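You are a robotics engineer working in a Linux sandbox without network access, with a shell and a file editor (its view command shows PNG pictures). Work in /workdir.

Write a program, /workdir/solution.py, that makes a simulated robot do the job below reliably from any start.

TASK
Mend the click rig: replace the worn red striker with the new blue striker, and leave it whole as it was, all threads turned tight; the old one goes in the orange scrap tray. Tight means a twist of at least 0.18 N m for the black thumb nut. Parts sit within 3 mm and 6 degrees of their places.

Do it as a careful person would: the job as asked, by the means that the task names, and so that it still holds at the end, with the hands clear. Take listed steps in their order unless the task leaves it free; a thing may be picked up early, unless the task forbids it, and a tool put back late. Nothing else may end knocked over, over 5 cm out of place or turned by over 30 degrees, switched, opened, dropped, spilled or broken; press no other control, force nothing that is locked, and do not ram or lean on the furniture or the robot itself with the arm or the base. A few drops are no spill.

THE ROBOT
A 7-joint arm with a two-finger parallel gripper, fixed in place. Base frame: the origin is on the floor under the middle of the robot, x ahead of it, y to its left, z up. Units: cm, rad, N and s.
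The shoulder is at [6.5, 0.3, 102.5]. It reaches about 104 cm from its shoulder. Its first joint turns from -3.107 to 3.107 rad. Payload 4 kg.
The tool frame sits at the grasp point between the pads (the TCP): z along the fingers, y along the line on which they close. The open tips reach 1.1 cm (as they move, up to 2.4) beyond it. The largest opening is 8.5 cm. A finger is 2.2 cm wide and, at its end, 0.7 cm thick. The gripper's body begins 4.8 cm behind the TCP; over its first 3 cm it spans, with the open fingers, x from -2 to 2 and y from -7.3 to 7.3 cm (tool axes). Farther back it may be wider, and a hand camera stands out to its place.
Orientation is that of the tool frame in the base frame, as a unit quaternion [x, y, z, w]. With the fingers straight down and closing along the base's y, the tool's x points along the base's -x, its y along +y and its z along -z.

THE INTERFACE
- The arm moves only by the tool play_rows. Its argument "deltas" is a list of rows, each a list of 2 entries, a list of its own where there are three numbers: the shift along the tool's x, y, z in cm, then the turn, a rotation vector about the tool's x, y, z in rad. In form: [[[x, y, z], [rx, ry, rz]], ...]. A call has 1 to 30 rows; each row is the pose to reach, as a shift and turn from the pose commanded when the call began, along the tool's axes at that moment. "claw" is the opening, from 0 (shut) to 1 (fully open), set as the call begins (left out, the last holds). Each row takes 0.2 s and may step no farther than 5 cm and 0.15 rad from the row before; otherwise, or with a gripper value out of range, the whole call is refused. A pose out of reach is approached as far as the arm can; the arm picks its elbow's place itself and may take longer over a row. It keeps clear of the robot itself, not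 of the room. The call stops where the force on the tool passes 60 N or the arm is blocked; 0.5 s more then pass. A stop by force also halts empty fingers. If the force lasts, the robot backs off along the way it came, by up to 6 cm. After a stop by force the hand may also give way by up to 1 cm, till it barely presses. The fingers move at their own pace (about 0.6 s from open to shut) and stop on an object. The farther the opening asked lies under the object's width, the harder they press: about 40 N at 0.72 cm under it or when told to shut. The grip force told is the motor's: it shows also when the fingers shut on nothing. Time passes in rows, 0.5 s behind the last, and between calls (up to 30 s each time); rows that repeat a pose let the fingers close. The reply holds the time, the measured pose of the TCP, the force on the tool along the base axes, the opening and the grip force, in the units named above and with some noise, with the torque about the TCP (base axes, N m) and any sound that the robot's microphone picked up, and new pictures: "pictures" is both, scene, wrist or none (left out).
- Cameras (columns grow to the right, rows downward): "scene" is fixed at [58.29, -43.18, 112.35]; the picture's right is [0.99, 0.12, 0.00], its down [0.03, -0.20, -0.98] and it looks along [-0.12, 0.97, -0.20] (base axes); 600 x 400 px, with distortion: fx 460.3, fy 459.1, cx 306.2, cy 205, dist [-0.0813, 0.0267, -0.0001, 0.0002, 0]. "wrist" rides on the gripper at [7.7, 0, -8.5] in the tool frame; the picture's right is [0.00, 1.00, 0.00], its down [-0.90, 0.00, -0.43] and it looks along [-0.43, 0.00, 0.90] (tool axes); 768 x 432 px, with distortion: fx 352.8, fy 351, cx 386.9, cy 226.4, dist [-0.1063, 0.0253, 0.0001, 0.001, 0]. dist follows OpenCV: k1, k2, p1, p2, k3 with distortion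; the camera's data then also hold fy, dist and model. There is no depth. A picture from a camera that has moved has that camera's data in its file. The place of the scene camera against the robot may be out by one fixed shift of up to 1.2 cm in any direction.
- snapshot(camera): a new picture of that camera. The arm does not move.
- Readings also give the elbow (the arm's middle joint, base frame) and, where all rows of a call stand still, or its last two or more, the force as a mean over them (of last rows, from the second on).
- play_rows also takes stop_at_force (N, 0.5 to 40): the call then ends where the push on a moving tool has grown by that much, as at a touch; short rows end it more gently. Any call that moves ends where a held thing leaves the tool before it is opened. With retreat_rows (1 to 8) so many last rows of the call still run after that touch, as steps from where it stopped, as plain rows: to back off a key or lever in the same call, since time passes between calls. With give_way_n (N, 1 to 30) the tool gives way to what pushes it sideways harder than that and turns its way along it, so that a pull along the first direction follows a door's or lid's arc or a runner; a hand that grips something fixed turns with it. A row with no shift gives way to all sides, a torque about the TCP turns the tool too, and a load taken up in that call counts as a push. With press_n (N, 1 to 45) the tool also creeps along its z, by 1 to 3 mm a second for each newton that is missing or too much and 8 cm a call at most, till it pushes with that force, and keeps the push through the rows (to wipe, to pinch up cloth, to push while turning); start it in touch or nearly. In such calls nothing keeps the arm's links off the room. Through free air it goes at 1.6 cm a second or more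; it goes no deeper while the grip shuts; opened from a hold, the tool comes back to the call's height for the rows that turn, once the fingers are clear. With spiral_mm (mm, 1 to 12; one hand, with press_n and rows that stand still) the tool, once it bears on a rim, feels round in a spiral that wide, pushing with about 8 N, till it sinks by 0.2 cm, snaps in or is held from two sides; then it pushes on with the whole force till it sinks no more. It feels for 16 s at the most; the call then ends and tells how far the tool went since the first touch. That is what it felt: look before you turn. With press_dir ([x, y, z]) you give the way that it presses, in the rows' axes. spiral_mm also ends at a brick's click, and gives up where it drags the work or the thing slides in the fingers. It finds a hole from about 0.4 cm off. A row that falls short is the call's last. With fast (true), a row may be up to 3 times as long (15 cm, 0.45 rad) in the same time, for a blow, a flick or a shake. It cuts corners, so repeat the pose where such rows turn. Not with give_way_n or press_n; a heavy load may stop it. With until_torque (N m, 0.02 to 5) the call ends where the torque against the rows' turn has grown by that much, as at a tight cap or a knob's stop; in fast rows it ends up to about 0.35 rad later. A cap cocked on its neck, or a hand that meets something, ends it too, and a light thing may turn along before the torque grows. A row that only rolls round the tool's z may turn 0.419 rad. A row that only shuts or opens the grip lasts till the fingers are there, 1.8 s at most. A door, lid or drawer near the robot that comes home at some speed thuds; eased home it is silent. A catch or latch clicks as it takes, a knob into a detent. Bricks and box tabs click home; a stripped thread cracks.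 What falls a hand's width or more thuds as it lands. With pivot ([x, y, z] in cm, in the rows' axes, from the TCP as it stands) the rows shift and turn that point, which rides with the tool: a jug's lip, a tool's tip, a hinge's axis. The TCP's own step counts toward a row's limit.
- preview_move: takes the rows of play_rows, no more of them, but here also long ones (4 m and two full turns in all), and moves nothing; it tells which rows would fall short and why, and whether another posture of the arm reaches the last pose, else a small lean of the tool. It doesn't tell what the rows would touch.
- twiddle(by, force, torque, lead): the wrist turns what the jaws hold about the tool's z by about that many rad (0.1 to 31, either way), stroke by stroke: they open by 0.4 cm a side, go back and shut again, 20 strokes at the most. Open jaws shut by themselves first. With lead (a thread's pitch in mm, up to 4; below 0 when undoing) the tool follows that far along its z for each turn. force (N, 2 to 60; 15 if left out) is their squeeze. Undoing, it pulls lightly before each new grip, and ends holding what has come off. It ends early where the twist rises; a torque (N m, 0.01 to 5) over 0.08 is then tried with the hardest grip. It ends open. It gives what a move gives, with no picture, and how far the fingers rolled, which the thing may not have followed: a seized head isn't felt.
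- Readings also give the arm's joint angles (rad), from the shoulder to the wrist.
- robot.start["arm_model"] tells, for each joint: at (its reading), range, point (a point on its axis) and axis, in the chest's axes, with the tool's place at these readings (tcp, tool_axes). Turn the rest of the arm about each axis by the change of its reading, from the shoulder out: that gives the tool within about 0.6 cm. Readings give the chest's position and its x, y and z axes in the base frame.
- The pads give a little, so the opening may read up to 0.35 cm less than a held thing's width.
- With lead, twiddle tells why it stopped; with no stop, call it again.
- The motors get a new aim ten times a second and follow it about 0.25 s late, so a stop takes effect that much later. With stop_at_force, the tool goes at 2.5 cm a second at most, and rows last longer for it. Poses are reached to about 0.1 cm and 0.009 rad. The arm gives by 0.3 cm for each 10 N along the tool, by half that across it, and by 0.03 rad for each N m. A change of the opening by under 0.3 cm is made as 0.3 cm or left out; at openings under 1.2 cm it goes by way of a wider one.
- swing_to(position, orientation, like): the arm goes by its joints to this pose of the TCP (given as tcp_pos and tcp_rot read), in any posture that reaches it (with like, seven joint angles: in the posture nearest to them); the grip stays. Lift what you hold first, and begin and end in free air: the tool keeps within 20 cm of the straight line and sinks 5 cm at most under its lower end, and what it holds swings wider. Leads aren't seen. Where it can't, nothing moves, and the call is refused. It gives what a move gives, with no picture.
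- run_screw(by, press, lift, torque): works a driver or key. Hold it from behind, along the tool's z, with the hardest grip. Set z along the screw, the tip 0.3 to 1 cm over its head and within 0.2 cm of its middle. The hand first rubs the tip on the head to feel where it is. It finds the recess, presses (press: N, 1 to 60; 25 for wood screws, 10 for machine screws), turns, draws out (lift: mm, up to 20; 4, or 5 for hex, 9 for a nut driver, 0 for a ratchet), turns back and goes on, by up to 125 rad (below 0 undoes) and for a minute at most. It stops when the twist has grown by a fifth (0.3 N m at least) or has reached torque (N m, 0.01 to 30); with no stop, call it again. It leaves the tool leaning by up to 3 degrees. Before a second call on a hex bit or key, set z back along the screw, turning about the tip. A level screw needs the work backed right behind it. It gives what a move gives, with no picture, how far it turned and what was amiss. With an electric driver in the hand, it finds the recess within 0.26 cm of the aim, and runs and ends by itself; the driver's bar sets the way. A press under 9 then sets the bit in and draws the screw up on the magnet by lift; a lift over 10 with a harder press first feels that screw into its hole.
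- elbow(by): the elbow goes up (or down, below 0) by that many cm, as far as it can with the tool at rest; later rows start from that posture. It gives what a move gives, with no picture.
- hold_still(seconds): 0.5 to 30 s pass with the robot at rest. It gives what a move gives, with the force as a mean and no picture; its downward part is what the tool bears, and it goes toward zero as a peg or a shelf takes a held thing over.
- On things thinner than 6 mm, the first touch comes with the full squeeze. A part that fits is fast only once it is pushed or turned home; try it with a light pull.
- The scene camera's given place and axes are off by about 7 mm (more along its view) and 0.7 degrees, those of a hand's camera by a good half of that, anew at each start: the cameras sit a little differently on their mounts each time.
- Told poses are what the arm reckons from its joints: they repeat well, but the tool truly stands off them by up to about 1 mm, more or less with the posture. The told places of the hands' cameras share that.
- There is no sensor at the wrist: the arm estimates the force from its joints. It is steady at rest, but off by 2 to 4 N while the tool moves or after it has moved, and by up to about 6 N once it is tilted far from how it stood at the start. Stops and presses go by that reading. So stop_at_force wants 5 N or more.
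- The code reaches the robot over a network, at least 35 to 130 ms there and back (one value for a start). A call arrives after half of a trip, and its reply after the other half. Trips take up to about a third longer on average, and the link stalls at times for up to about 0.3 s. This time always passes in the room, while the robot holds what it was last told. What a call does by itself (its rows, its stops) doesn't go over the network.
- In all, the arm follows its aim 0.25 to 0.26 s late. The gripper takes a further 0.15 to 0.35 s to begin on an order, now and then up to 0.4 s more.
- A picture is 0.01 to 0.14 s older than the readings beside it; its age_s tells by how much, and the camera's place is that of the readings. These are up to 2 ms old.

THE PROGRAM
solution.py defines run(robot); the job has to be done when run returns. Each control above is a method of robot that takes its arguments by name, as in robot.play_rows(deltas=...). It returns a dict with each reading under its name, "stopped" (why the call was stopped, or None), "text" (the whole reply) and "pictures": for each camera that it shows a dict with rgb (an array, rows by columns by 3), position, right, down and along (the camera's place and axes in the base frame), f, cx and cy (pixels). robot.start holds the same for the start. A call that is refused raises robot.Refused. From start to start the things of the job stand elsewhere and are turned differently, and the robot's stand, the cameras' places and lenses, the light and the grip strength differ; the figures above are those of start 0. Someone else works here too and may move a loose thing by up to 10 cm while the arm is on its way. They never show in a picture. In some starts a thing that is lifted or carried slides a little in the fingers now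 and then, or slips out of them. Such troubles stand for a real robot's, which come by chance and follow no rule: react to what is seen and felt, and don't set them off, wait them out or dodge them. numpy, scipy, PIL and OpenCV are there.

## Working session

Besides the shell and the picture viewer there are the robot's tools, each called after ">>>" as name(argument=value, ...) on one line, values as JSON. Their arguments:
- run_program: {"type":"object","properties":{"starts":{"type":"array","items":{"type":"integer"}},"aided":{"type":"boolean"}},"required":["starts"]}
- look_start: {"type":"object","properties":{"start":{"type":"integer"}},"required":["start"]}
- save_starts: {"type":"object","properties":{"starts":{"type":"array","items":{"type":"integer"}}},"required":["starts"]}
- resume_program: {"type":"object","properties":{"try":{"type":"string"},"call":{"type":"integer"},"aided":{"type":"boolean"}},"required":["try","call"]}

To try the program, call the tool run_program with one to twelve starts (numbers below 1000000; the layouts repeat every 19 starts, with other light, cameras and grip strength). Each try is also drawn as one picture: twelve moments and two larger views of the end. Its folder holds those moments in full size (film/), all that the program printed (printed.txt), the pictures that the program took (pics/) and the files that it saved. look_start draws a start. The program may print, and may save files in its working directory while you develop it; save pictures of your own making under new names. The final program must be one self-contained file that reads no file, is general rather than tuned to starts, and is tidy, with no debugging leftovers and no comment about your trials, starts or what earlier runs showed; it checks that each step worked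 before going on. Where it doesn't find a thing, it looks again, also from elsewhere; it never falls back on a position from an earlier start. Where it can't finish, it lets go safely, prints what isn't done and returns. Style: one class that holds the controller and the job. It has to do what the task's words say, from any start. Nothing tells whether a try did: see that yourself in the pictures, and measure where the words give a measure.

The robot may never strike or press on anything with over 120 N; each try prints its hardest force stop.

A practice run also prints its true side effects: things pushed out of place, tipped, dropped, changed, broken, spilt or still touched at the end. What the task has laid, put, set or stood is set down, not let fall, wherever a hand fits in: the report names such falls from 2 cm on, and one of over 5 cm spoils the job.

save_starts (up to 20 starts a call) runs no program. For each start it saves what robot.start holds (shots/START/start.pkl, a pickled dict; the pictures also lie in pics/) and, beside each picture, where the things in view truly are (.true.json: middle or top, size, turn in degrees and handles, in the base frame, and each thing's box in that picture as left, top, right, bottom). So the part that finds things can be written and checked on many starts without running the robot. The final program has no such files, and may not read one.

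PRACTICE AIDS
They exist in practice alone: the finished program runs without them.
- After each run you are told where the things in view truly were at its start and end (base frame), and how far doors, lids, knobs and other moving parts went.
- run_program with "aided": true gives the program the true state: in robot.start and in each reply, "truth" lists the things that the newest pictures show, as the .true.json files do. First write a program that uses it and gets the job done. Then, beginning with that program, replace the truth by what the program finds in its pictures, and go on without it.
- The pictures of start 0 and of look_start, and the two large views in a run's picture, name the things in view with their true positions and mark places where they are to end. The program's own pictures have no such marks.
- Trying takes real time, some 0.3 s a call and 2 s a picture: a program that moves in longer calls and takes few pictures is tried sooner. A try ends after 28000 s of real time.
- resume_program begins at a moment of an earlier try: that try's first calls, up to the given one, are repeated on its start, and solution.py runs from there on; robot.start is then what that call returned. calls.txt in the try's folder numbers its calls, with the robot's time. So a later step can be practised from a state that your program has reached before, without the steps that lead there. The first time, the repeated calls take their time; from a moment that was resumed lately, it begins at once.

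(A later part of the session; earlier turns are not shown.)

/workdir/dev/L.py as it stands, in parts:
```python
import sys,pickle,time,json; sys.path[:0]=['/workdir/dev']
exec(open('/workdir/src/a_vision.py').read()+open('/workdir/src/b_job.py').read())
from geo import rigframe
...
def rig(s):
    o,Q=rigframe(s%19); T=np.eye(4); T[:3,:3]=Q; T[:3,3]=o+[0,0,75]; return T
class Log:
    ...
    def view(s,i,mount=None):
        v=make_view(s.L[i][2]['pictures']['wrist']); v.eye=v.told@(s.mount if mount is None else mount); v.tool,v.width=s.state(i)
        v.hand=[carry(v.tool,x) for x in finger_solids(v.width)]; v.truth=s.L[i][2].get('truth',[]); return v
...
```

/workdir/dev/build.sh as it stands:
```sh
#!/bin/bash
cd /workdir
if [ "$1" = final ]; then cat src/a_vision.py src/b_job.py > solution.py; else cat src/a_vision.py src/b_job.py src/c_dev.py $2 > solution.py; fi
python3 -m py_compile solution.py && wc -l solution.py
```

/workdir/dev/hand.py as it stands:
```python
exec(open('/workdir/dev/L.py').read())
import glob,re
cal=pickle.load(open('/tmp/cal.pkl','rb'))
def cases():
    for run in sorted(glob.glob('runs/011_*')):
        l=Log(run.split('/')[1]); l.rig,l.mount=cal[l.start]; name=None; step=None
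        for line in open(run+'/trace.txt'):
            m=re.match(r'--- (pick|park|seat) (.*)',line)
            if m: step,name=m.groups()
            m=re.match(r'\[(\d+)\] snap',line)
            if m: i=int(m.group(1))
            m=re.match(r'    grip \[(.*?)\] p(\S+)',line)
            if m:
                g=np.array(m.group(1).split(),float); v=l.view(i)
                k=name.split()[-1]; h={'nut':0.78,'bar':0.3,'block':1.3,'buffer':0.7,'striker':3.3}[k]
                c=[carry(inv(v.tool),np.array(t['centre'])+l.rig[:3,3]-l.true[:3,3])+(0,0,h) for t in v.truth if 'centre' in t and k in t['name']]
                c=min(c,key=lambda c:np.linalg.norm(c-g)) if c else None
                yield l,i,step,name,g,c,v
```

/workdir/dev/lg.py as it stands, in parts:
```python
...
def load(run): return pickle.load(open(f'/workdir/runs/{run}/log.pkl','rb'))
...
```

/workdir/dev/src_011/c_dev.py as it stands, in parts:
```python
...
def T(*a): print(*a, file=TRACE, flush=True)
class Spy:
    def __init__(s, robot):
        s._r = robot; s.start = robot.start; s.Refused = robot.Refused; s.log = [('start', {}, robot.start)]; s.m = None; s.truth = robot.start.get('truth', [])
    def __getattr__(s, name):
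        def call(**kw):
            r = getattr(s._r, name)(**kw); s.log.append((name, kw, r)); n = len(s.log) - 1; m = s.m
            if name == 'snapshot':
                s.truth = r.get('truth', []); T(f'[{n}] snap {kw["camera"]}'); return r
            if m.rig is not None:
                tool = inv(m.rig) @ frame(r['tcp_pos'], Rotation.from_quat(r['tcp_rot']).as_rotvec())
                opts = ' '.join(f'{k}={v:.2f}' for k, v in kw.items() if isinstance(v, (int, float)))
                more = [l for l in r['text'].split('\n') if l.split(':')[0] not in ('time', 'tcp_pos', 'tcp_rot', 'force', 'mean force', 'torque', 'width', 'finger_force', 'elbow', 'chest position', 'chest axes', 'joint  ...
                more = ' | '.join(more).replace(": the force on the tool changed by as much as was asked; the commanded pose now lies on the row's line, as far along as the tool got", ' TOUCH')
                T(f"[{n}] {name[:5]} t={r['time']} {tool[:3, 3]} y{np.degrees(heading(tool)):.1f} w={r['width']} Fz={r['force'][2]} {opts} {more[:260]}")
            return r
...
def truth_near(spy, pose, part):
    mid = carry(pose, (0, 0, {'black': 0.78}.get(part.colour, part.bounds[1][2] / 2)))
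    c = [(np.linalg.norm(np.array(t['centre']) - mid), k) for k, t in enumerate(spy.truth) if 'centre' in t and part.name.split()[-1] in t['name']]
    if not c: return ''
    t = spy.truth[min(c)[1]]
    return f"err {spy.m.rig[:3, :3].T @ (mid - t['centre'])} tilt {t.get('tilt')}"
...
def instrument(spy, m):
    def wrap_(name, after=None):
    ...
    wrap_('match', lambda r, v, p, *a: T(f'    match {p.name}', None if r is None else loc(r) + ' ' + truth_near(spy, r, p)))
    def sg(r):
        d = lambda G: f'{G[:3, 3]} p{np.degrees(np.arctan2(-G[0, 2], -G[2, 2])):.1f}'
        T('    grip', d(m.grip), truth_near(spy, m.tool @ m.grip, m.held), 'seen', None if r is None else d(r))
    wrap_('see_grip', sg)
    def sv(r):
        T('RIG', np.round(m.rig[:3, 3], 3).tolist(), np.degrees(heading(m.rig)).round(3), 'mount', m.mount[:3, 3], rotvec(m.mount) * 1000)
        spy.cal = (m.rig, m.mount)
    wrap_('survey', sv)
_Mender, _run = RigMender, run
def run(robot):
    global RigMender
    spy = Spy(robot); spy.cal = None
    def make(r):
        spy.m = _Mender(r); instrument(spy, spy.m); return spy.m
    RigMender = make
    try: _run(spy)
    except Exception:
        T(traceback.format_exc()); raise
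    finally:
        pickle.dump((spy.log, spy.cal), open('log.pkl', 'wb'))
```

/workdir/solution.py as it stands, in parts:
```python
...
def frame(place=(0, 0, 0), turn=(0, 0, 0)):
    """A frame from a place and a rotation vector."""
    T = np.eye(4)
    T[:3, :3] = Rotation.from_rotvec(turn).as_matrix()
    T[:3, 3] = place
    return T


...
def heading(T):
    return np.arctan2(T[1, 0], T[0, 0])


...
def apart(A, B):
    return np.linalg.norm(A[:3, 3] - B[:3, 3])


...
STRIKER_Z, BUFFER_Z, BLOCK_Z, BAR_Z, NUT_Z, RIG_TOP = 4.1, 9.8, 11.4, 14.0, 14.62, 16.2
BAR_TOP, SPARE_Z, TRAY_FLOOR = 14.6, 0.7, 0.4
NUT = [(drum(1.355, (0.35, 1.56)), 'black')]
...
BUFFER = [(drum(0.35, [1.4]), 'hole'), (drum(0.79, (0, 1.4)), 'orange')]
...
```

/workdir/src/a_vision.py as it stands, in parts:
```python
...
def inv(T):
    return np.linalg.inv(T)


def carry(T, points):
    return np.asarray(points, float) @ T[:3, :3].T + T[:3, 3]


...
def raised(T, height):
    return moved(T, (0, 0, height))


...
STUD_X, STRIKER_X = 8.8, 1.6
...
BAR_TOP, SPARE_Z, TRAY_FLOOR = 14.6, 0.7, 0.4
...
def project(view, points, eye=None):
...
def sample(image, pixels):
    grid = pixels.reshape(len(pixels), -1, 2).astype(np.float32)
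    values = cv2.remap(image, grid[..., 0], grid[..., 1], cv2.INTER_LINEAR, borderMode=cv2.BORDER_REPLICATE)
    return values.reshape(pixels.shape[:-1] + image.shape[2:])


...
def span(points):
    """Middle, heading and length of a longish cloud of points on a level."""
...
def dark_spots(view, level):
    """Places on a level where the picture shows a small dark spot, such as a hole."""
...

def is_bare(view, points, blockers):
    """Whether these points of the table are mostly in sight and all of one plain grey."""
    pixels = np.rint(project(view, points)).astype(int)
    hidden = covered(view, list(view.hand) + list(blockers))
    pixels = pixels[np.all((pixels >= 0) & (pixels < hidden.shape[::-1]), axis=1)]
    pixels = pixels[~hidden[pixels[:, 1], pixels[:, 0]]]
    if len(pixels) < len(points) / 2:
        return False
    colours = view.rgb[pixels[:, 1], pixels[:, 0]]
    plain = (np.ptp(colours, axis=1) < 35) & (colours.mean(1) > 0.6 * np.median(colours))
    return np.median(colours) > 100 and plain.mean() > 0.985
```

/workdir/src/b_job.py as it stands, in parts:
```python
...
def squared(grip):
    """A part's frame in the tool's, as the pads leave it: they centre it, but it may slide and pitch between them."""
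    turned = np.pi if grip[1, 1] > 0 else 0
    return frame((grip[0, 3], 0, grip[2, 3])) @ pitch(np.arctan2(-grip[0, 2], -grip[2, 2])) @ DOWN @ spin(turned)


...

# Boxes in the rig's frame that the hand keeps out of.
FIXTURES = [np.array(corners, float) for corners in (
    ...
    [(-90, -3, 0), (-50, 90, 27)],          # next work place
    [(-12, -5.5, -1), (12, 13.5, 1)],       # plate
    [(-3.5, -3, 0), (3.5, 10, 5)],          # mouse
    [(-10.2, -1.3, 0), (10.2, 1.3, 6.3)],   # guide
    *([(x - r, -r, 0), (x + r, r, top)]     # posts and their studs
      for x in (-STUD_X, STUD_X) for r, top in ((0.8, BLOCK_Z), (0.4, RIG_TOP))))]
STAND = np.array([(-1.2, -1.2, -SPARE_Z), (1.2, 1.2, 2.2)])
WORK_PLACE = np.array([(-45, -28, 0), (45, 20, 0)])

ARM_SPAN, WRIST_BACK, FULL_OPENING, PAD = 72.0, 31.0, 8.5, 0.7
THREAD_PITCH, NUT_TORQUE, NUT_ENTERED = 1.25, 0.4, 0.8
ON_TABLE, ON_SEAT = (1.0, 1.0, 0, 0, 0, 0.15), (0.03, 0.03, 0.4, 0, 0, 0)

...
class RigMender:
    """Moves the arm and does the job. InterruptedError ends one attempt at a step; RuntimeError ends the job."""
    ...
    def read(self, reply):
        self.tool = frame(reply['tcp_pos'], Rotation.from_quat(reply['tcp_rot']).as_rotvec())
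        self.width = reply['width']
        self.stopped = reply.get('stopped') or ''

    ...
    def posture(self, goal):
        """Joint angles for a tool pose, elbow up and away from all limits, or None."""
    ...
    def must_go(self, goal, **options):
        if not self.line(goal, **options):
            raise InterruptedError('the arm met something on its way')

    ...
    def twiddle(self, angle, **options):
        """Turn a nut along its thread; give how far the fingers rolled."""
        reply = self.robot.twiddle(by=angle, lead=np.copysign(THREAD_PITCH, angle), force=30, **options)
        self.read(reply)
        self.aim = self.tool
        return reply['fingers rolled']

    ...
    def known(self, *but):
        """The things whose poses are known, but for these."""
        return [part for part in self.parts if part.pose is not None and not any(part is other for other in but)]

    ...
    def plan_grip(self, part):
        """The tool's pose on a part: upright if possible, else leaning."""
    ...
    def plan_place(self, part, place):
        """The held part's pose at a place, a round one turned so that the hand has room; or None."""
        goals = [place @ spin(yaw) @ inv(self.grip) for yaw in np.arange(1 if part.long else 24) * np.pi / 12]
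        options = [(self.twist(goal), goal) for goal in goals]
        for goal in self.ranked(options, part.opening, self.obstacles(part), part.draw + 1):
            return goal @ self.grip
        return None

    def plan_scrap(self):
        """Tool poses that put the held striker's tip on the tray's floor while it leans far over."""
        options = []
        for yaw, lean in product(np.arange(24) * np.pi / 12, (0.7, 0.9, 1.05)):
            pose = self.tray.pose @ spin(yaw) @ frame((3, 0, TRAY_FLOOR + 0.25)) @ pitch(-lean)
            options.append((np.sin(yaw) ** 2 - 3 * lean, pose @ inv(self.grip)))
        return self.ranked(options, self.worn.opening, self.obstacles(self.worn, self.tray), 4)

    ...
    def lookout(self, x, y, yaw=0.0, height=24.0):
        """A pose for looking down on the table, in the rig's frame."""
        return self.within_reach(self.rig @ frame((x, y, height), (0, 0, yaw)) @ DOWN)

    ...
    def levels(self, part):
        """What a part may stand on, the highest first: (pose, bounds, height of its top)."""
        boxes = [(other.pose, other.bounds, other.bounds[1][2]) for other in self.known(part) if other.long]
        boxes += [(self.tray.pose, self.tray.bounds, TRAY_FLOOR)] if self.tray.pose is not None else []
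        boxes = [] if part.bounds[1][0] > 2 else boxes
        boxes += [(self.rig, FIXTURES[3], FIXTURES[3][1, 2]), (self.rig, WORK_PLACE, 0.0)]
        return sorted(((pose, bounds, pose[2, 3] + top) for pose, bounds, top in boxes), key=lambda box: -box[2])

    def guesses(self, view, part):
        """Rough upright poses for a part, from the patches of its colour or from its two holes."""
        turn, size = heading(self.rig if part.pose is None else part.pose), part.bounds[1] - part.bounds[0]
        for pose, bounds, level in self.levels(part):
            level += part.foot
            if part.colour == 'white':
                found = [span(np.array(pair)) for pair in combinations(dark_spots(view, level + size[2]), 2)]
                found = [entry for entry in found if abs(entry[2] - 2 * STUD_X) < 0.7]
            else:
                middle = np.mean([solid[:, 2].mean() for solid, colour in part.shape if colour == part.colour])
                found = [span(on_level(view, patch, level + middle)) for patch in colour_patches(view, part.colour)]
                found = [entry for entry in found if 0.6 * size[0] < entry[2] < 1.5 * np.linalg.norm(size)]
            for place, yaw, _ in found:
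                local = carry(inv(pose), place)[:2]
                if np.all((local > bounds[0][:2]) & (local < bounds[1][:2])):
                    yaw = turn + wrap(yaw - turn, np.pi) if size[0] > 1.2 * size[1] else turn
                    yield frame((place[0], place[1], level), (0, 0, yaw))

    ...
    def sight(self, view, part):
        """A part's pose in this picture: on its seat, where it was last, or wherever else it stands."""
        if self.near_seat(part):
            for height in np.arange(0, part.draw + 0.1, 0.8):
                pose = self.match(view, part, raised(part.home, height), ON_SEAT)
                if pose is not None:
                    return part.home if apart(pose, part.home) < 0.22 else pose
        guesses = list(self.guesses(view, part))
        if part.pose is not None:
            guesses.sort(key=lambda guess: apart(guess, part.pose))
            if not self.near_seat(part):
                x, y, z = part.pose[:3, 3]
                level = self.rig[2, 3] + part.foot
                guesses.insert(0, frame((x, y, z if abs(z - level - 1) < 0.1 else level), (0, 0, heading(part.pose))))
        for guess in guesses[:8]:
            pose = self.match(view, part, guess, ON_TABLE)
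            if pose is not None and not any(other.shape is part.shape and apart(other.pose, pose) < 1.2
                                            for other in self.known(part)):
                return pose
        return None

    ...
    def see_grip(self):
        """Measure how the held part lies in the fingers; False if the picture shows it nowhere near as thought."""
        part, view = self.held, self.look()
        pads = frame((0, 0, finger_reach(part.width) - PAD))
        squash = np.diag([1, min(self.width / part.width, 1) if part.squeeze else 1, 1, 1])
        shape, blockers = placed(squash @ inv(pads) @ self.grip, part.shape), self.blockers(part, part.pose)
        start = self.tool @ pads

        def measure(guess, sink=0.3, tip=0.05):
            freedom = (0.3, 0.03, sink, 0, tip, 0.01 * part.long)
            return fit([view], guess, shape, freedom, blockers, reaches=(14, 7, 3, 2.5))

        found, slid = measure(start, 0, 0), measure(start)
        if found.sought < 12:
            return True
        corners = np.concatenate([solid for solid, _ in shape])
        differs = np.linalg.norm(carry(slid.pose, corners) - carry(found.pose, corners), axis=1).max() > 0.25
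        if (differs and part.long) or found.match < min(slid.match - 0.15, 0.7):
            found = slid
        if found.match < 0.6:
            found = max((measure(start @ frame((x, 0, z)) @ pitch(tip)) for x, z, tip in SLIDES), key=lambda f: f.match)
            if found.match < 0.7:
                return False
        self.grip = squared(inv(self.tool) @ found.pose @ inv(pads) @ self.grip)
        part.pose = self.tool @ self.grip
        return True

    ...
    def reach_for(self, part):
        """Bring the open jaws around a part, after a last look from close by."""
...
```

```bash
cd /workdir; python3 - <<'E'
s=open('/workdir/src/b_job.py').read()
s=s.replace("        if (differs and part.long) or found.match","        if (differs and found.sought > 25) or found.match")
s=s.replace("""                found = [span(np.array(pair)) for pair in combinations(dark_spots(view, level + size[2]), 2)]
                found = [entry for entry in found if abs(entry[2] - 2 * STUD_X) < 0.7]
""","""                found = [span(pair) for pair in hole_pairs(view, level + size[2], 2 * STUD_X)]
""")
open('/workdir/src/b_job.py','w').write(s)
s=open('/workdir/src/a_vision.py').read()
s=s.replace('''def is_bare(''','''def hole_pairs(view, level, distance):
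    """Pairs of holes on a level, that far apart and with a light surface between them."""
    for first, second in combinations(dark_spots(view, level), 2):
        if abs(np.linalg.norm(first - second) - distance) < 0.7:
            between = sample(view.rgb, project(view, np.linspace(first, second, 30)[2:-2]))
            if np.mean(between.min(-1) > 135) > 0.75:
                yield np.array([first, second])


def is_bare(''')
open('/workdir/src/a_vision.py','w').write(s)
s=open('/workdir/src/c_dev.py').read()
a=s.index("    def sg(r):"); b=s.index("    def sv(r):")
s=s[:a]+'''    def sg(r):
        d = lambda G: f'{G[:3, 3]} p{np.degrees(np.arctan2(-G[0, 2], -G[2, 2])):.1f}'
        T('    grip', r, d(m.grip), truth_near(spy, m.tool @ m.grip, m.held))
    wrap_('see_grip', sg)
    at_ = m.attempt
    def attempt(step, *a):
        k = len(spy.states); T(f'=== step {k} {step.__name__} {a[0].name if a else ""} call {len(spy.log) - 1}')
        spy.states.append((len(spy.log) - 1, pickle.dumps({k: v for k, v in vars(m).items() if k != 'robot' and not callable(v)})))
        return at_(step, *a)
    m.attempt = attempt
'''+s[b:]
s=s.replace("s.m = None;","s.m = None; s.states = [];")
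s=s.replace("pickle.dump((spy.log, spy.cal), open('log.pkl', 'wb'))","pickle.dump((spy.log, spy.cal), open('log.pkl', 'wb')); pickle.dump(spy.states, open('states.pkl', 'wb'))")
s=s.replace("            r = getattr(s._r, name)(**kw);","""            try: r = getattr(s._r, name)(**kw)
            except s.Refused as e:
                T(f'!!! refused {name}: {str(e)[:150]}'); raise
           """)
s=s.replace("    try: _run(spy)\n","    try: _run(spy); AFTER(spy.m)\n").replace("_Mender, _run =","AFTER = lambda m: None\n_Mender, _run =")
open('/workdir/src/c_dev.py','w').write(s)
E
cat > dev/after1.py <<'E'
def AFTER(m):
    n = m.nuts[0]
    if n.pose is n.home and m.nuts[1].pose is m.nuts[1].home and m.worn.pose is None:
        T('=== recheck'); m.reach_for(n); m.twiddle(3, torque=0.25); m.must_go(raised(m.aim, 8))
E
cat > /tmp/a.py <<'E'
exec(open('/workdir/dev/hand.py').read())
st=pickle.load(open('/workdir/shots/0/start.pkl','rb'))
for run in ('011_start104','011_start109','011_start115','011_start122'):
    l=Log(run); l.rig,l.mount=cal[l.start]; m=RigMender(SimpleNamespace(start=st)); m.rig=l.rig; out=[]
    tr=open('runs/'+run+'/trace.txt').read()
    for i in l.snaps:
        v=l.view(i); tb=[t for t in v.truth if 'block' in t['name'] and t['centre'][2]<77]
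        if v.tool[2,3]>97 and tb:
            g=list(m.guesses(v,m.block)); loc=carry(inv(l.rig),v.tool[:3,3]); m.block.pose=None; p=m.sight(v,m.block)
            out.append(f"{loc[0]:.0f},{loc[1]:.0f}:"+''.join('+' if np.linalg.norm((x[:3,3]-tb[0]['centre'])[:2])<0.6 else 'x' for x in g)+('' if p is None else '=%.1f'%np.linalg.norm((p[:3,3]-tb[0]['centre'])[:2])))
    print(run,' '.join(out))
    # every part sought without a prior in every high view: false finds?
    for part,key in ((m.nuts[0],'nut'),(m.buffer,'buffer'),(m.bar,'bar'),(m.spare,'new blue'),(m.tray,'tray')):
        m.spare.foot=SPARE_Z; o=''
        for i in l.snaps:
            v=l.view(i)
            if v.tool[2,3]<97: continue
            p=m.sight(v,part); ts=[np.array(t.get('centre',t.get('top'))) for t in v.truth if key in t['name']]; ts=[t for t in ts if t[2]<80]
            o+='.' if p is None and not ts else '-' if p is None else '+' if any(np.linalg.norm((t-p[:3,3])[:2])<0.7 for t in ts) else f'[X{i} {carry(inv(l.rig),p[:3,3]).round(0)}]'
        print('   ',key,o)
E
python3 /tmp/a.py; dev/build.sh dev dev/after1.py
```

```text
011_start104 2,-10:+x=0.1 0,-0:+=0.1 -18,-15: 0,0:+=0.0 -24,4: -24,4: 23,2:xx -16,-15: 2,-12:+xxx=0.1
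    nut ........++----------+---++.
    buffer .................+++-+.....
    bar ............++++-+----++...
    new blue -++--+-+++----[X128 [1. 1. 2.]]-----+.[X227 [1. 1. 2.]][X250 [1. 2. 2.]]...
    tray ++--+---+-+-+----+++-------
011_start109 2,-10:+xx=0.0 0,0:+xxx=0.1 -18,-15: 0,0:+xxxx=0.1 -16,-0:xx -16,-0:xx 24,4:x -16,-15:xxx 2,-11:+x=0.0
    nut ........++----------+---+++++.
    buffer .................+++-+........
    bar ............++++-+----++......
    new blue -++--+-+++----[X130 [1. 1. 2.]]-----+.[X229 [-3.  1.  2.]][X252 [1. 2. 2.]]......
    tray ----+-------------++-+-------+
011_start115 2,-10:x+xx=0.0 0,-0:+=0.1 -18,-15: 0,-0:+x=0.1 -24,4: -24,4: 22,2:xxxx -16,-15:x 2,-11:+xxx=0.0
    nut ........++----------+---++.
    buffer .................+++-+.....
    bar ............++++-+----++...
    new blue -++--+-+++-[X93 [1. 1. 2.]]--[X128 [1. 1. 2.]]-----+.[X227 [1. 1. 2.]][X251 [1. 2. 2.]]...
    tray ++-++---[X54 [-26.   6.   0.]]-+-+--+-+++-------
011_start122 2,-10:+xx=0.0 0,0:+xx=0.0 -18,-15: 0,-0:+xxxx=0.1 -24,4: -24,4: 23,2:x -16,-15: 2,-11:+x=0.1
    nut ........++----------+---+++++---------
    buffer .................+++-+................
    bar ............++++-+----++..............
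    new blue -++--+-+++-[X93 [1. 1. 2.]]-[X117 [1. 0. 2.]][X128 [1. 1. 2.]]-----+.[X227 [1. 1. 2.]][X250 [1. 2. 2.]]..............
    tray ++-++-----+-+--+-+++-----------+-++-++
1185 solution.py
```

```bash
cd /workdir; python3 - <<'E'
s=open('/workdir/src/b_job.py').read()
a=s.index("        boxes = [(other.pose, other.bounds, other.bounds[1][2]) for other in self.known(part) if other.long]"); b=s.index("        return sorted(((pose, bounds, pose[2, 3] + top)")
s=s[:a]+'''        boxes = [(self.rig, WORK_PLACE, 0.0)]
        if part.shape in (NUT, BUFFER):
            boxes += [(self.rig, PLATE, PLATE[1, 2]), (self.tray.pose, self.tray.bounds, TRAY_FLOOR)]
            boxes += [(other.pose, other.bounds, other.bounds[1][2]) for other in (self.bar, self.block)]
'''+s[b:]
s=s.replace("if part.shape in (NUT, BUFFER):","if part.shape is NUT or part.shape is BUFFER:")
s=s.replace("    [(-12, -5.5, -1), (12, 13.5, 1)],       # plate\n","    PLATE,\n").replace("# Boxes in the rig's frame that the hand keeps out of.","WORK_PLACE = np.array([(-45, -28, 0), (45, 20, 0)])\nPLATE = np.array([(-12, -5.5, -1), (12, 13.5, 1)])\nSTAND = np.array([(-1.2, -1.2, -SPARE_Z), (1.2, 1.2, 2.2)])\n\n# Boxes in the rig's frame that the hand keeps out of.")
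s=s.replace("for r, top in ((0.8, BLOCK_Z), (0.4, RIG_TOP))))]\nSTAND = np.array([(-1.2, -1.2, -SPARE_Z), (1.2, 1.2, 2.2)])\nWORK_PLACE = np.array([(-45, -28, 0), (45, 20, 0)])\n","for r, top in ((0.8, BLOCK_Z), (0.4, RIG_TOP))))]\n")
s=s.replace("not any(other.shape is part.shape and apart(other.pose, pose) < 1.2\n                                            for other in self.known(part)):","not any(other.colour == part.colour and apart(other.pose, pose) < 1.2\n                                            for other in self.known(part, self.tray)):")
open('/workdir/src/b_job.py','w').write(s)
E
grep -n "WORK_PLACE\|^STAND\|PLATE" src/b_job.py; dev/build.sh dev dev/after1.py; python3 -m pyflakes solution.py 2>/dev/null | head
cat > /tmp/a.py <<'E'
exec(open('/workdir/dev/L.py').read())
# dry run of survey + take_stock against logged pictures is not possible; check planning for all layouts instead
def desc(m,g):
    if g is None: return 'NONE'
    l=inv(m.rig)@g; return f'{np.degrees(heading(l)):.0f}/{np.degrees(np.arccos(min(1,-l[2,2]))):.0f}'
for s in range(19):
    r=pickle.load(open(f'/workdir/shots/{s}/start.pkl','rb')); m=RigMender(SimpleNamespace(start=r)); m.rig=rig(s); t0=time.time()
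    at=lambda x,z,y=0: m.rig@frame((x,y,z))
    th=json.load(open(f'/workdir/shots/{s}/pics/000_scene.true.json'))['things']; tr=[x for x in th if 'tray' in x['name']][0]
    m.tray.pose=frame((*tr.get('top',tr.get('centre'))[:2],75),(0,0,np.radians(tr['yaw'])))
    out=f'{s} look'
    for a in ((2, -12, 0, 36), (2, 0, 0, 29), (0, 1, np.pi / 2, 25), (-3, 0, np.pi, 25),(-7, 0, 0, 23), (11, 0, 0, 23), (3, 0, 0, 22.7),(0,-10,0,28)): out+='+' if m.posture(m.lookout(*a)) is not None else '-'
    m.worn.pose=m.worn.home=at(-1.6,STRIKER_Z); m.good.pose=at(1.6,STRIKER_Z); m.good_buffer.pose=at(1.6,BUFFER_Z); m.spare.pose=m.spare.socket=at(22,0.7,4); m.bar.pose=at(0,0,-18.5); m.block.pose=at(0,0,-11.5)
    def hold(p):
        m.held=None; g=m.plan_grip(p); m.grip=squared(inv(g)@p.pose); m.held=p; return g
    out+=' bar '+desc(m,hold(m.bar))+' old '+desc(m,hold(m.worn))
    out+=' tray '+' '.join(desc(m,g) for g,_ in zip(m.plan_scrap(),range(3))); m.worn.pose=None
    out+=' new '+desc(m,hold(m.spare)); p=m.plan_place(m.spare,m.worn.home); out+=' in '+desc(m,None if p is None else p@inv(m.grip))
    print(out,f'{time.time()-t0:.1f}s')
E
python3 /tmp/a.py
```

```text
51:WORK_PLACE = np.array([(-45, -28, 0), (45, 20, 0)])
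52:PLATE = np.array([(-12, -5.5, -1), (12, 13.5, 1)])
53:STAND = np.array([(-1.2, -1.2, -SPARE_Z), (1.2, 1.2, 2.2)])
60:    PLATE,
315:        boxes = [(self.rig, WORK_PLACE, 0.0)]
317:            boxes += [(self.rig, PLATE, PLATE[1, 2]), (self.tray.pose, self.tray.bounds, TRAY_FLOOR)]
1187 solution.py
0 look++++++++ bar 0/0 old 0/0 tray 45/60 30/60 -165/52 new 0/0 in 0/0 0.5s
1 look++++++++ bar 0/0 old 0/0 tray 45/60 30/60 -165/52 new 0/0 in 0/0 0.5s
2 look++++++++ bar 0/0 old 0/0 tray 45/60 30/60 -165/52 new 0/0 in 0/0 0.5s
3 look++++++++ bar 0/0 old 0/0 tray 45/60 135/60 30/60 new 0/14 in -30/14 0.5s
4 look++++++++ bar 0/0 old 0/0 tray 45/60 135/60 30/60 new 15/14 in 30/14 0.5s
5 look++++++++ bar 0/0 old 0/0 tray 45/60 135/60 30/60 new 15/14 in 30/14 0.5s
6 look++++++++ bar 0/0 old 0/0 tray 45/60 30/60 -165/52 new 0/0 in 0/0 0.4s
7 look++++++++ bar 0/0 old 0/0 tray 45/60 30/60 -165/52 new 0/0 in 0/0 0.5s
8 look++++++++ bar 0/0 old 0/0 tray 45/60 30/60 -165/52 new 0/0 in 0/0 0.5s
9 look++++++++ bar 0/0 old 0/0 tray 45/60 30/60 -165/52 new 0/0 in 0/0 0.5s
10 look++++++++ bar 0/0 old 0/0 tray 70/60 55/60 40/60 new 0/0 in 0/0 0.6s
11 look++++++++ bar 0/0 old 0/0 tray 45/60 30/60 -165/52 new 0/0 in 0/0 0.4s
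12 look++++++++ bar 0/0 old 0/0 tray 45/60 30/60 -165/52 new 0/0 in 0/0 0.5s
13 look++++++++ bar 0/0 old 0/0 tray 45/60 30/60 -165/52 new 0/0 in 0/0 0.5s
14 look++++++++ bar 0/0 old 0/0 tray 29/60 44/52 29/52 new 0/0 in 0/0 0.7s
15 look++++++++ bar 0/0 old 0/0 tray 45/60 30/60 -165/52 new 0/0 in 0/0 0.5s
16 look++++++++ bar -0/0 old -0/0 tray 45/60 135/60 30/60 new 15/14 in -30/14 0.5s
17 look++++++++ bar 0/0 old 0/0 tray 45/60 135/60 30/60 new 30/14 in -30/14 0.5s
18 look++++++++ bar 0/0 old 0/0 tray 45/60 135/60 30/60 new 15/14 in 30/14 0.5s
```

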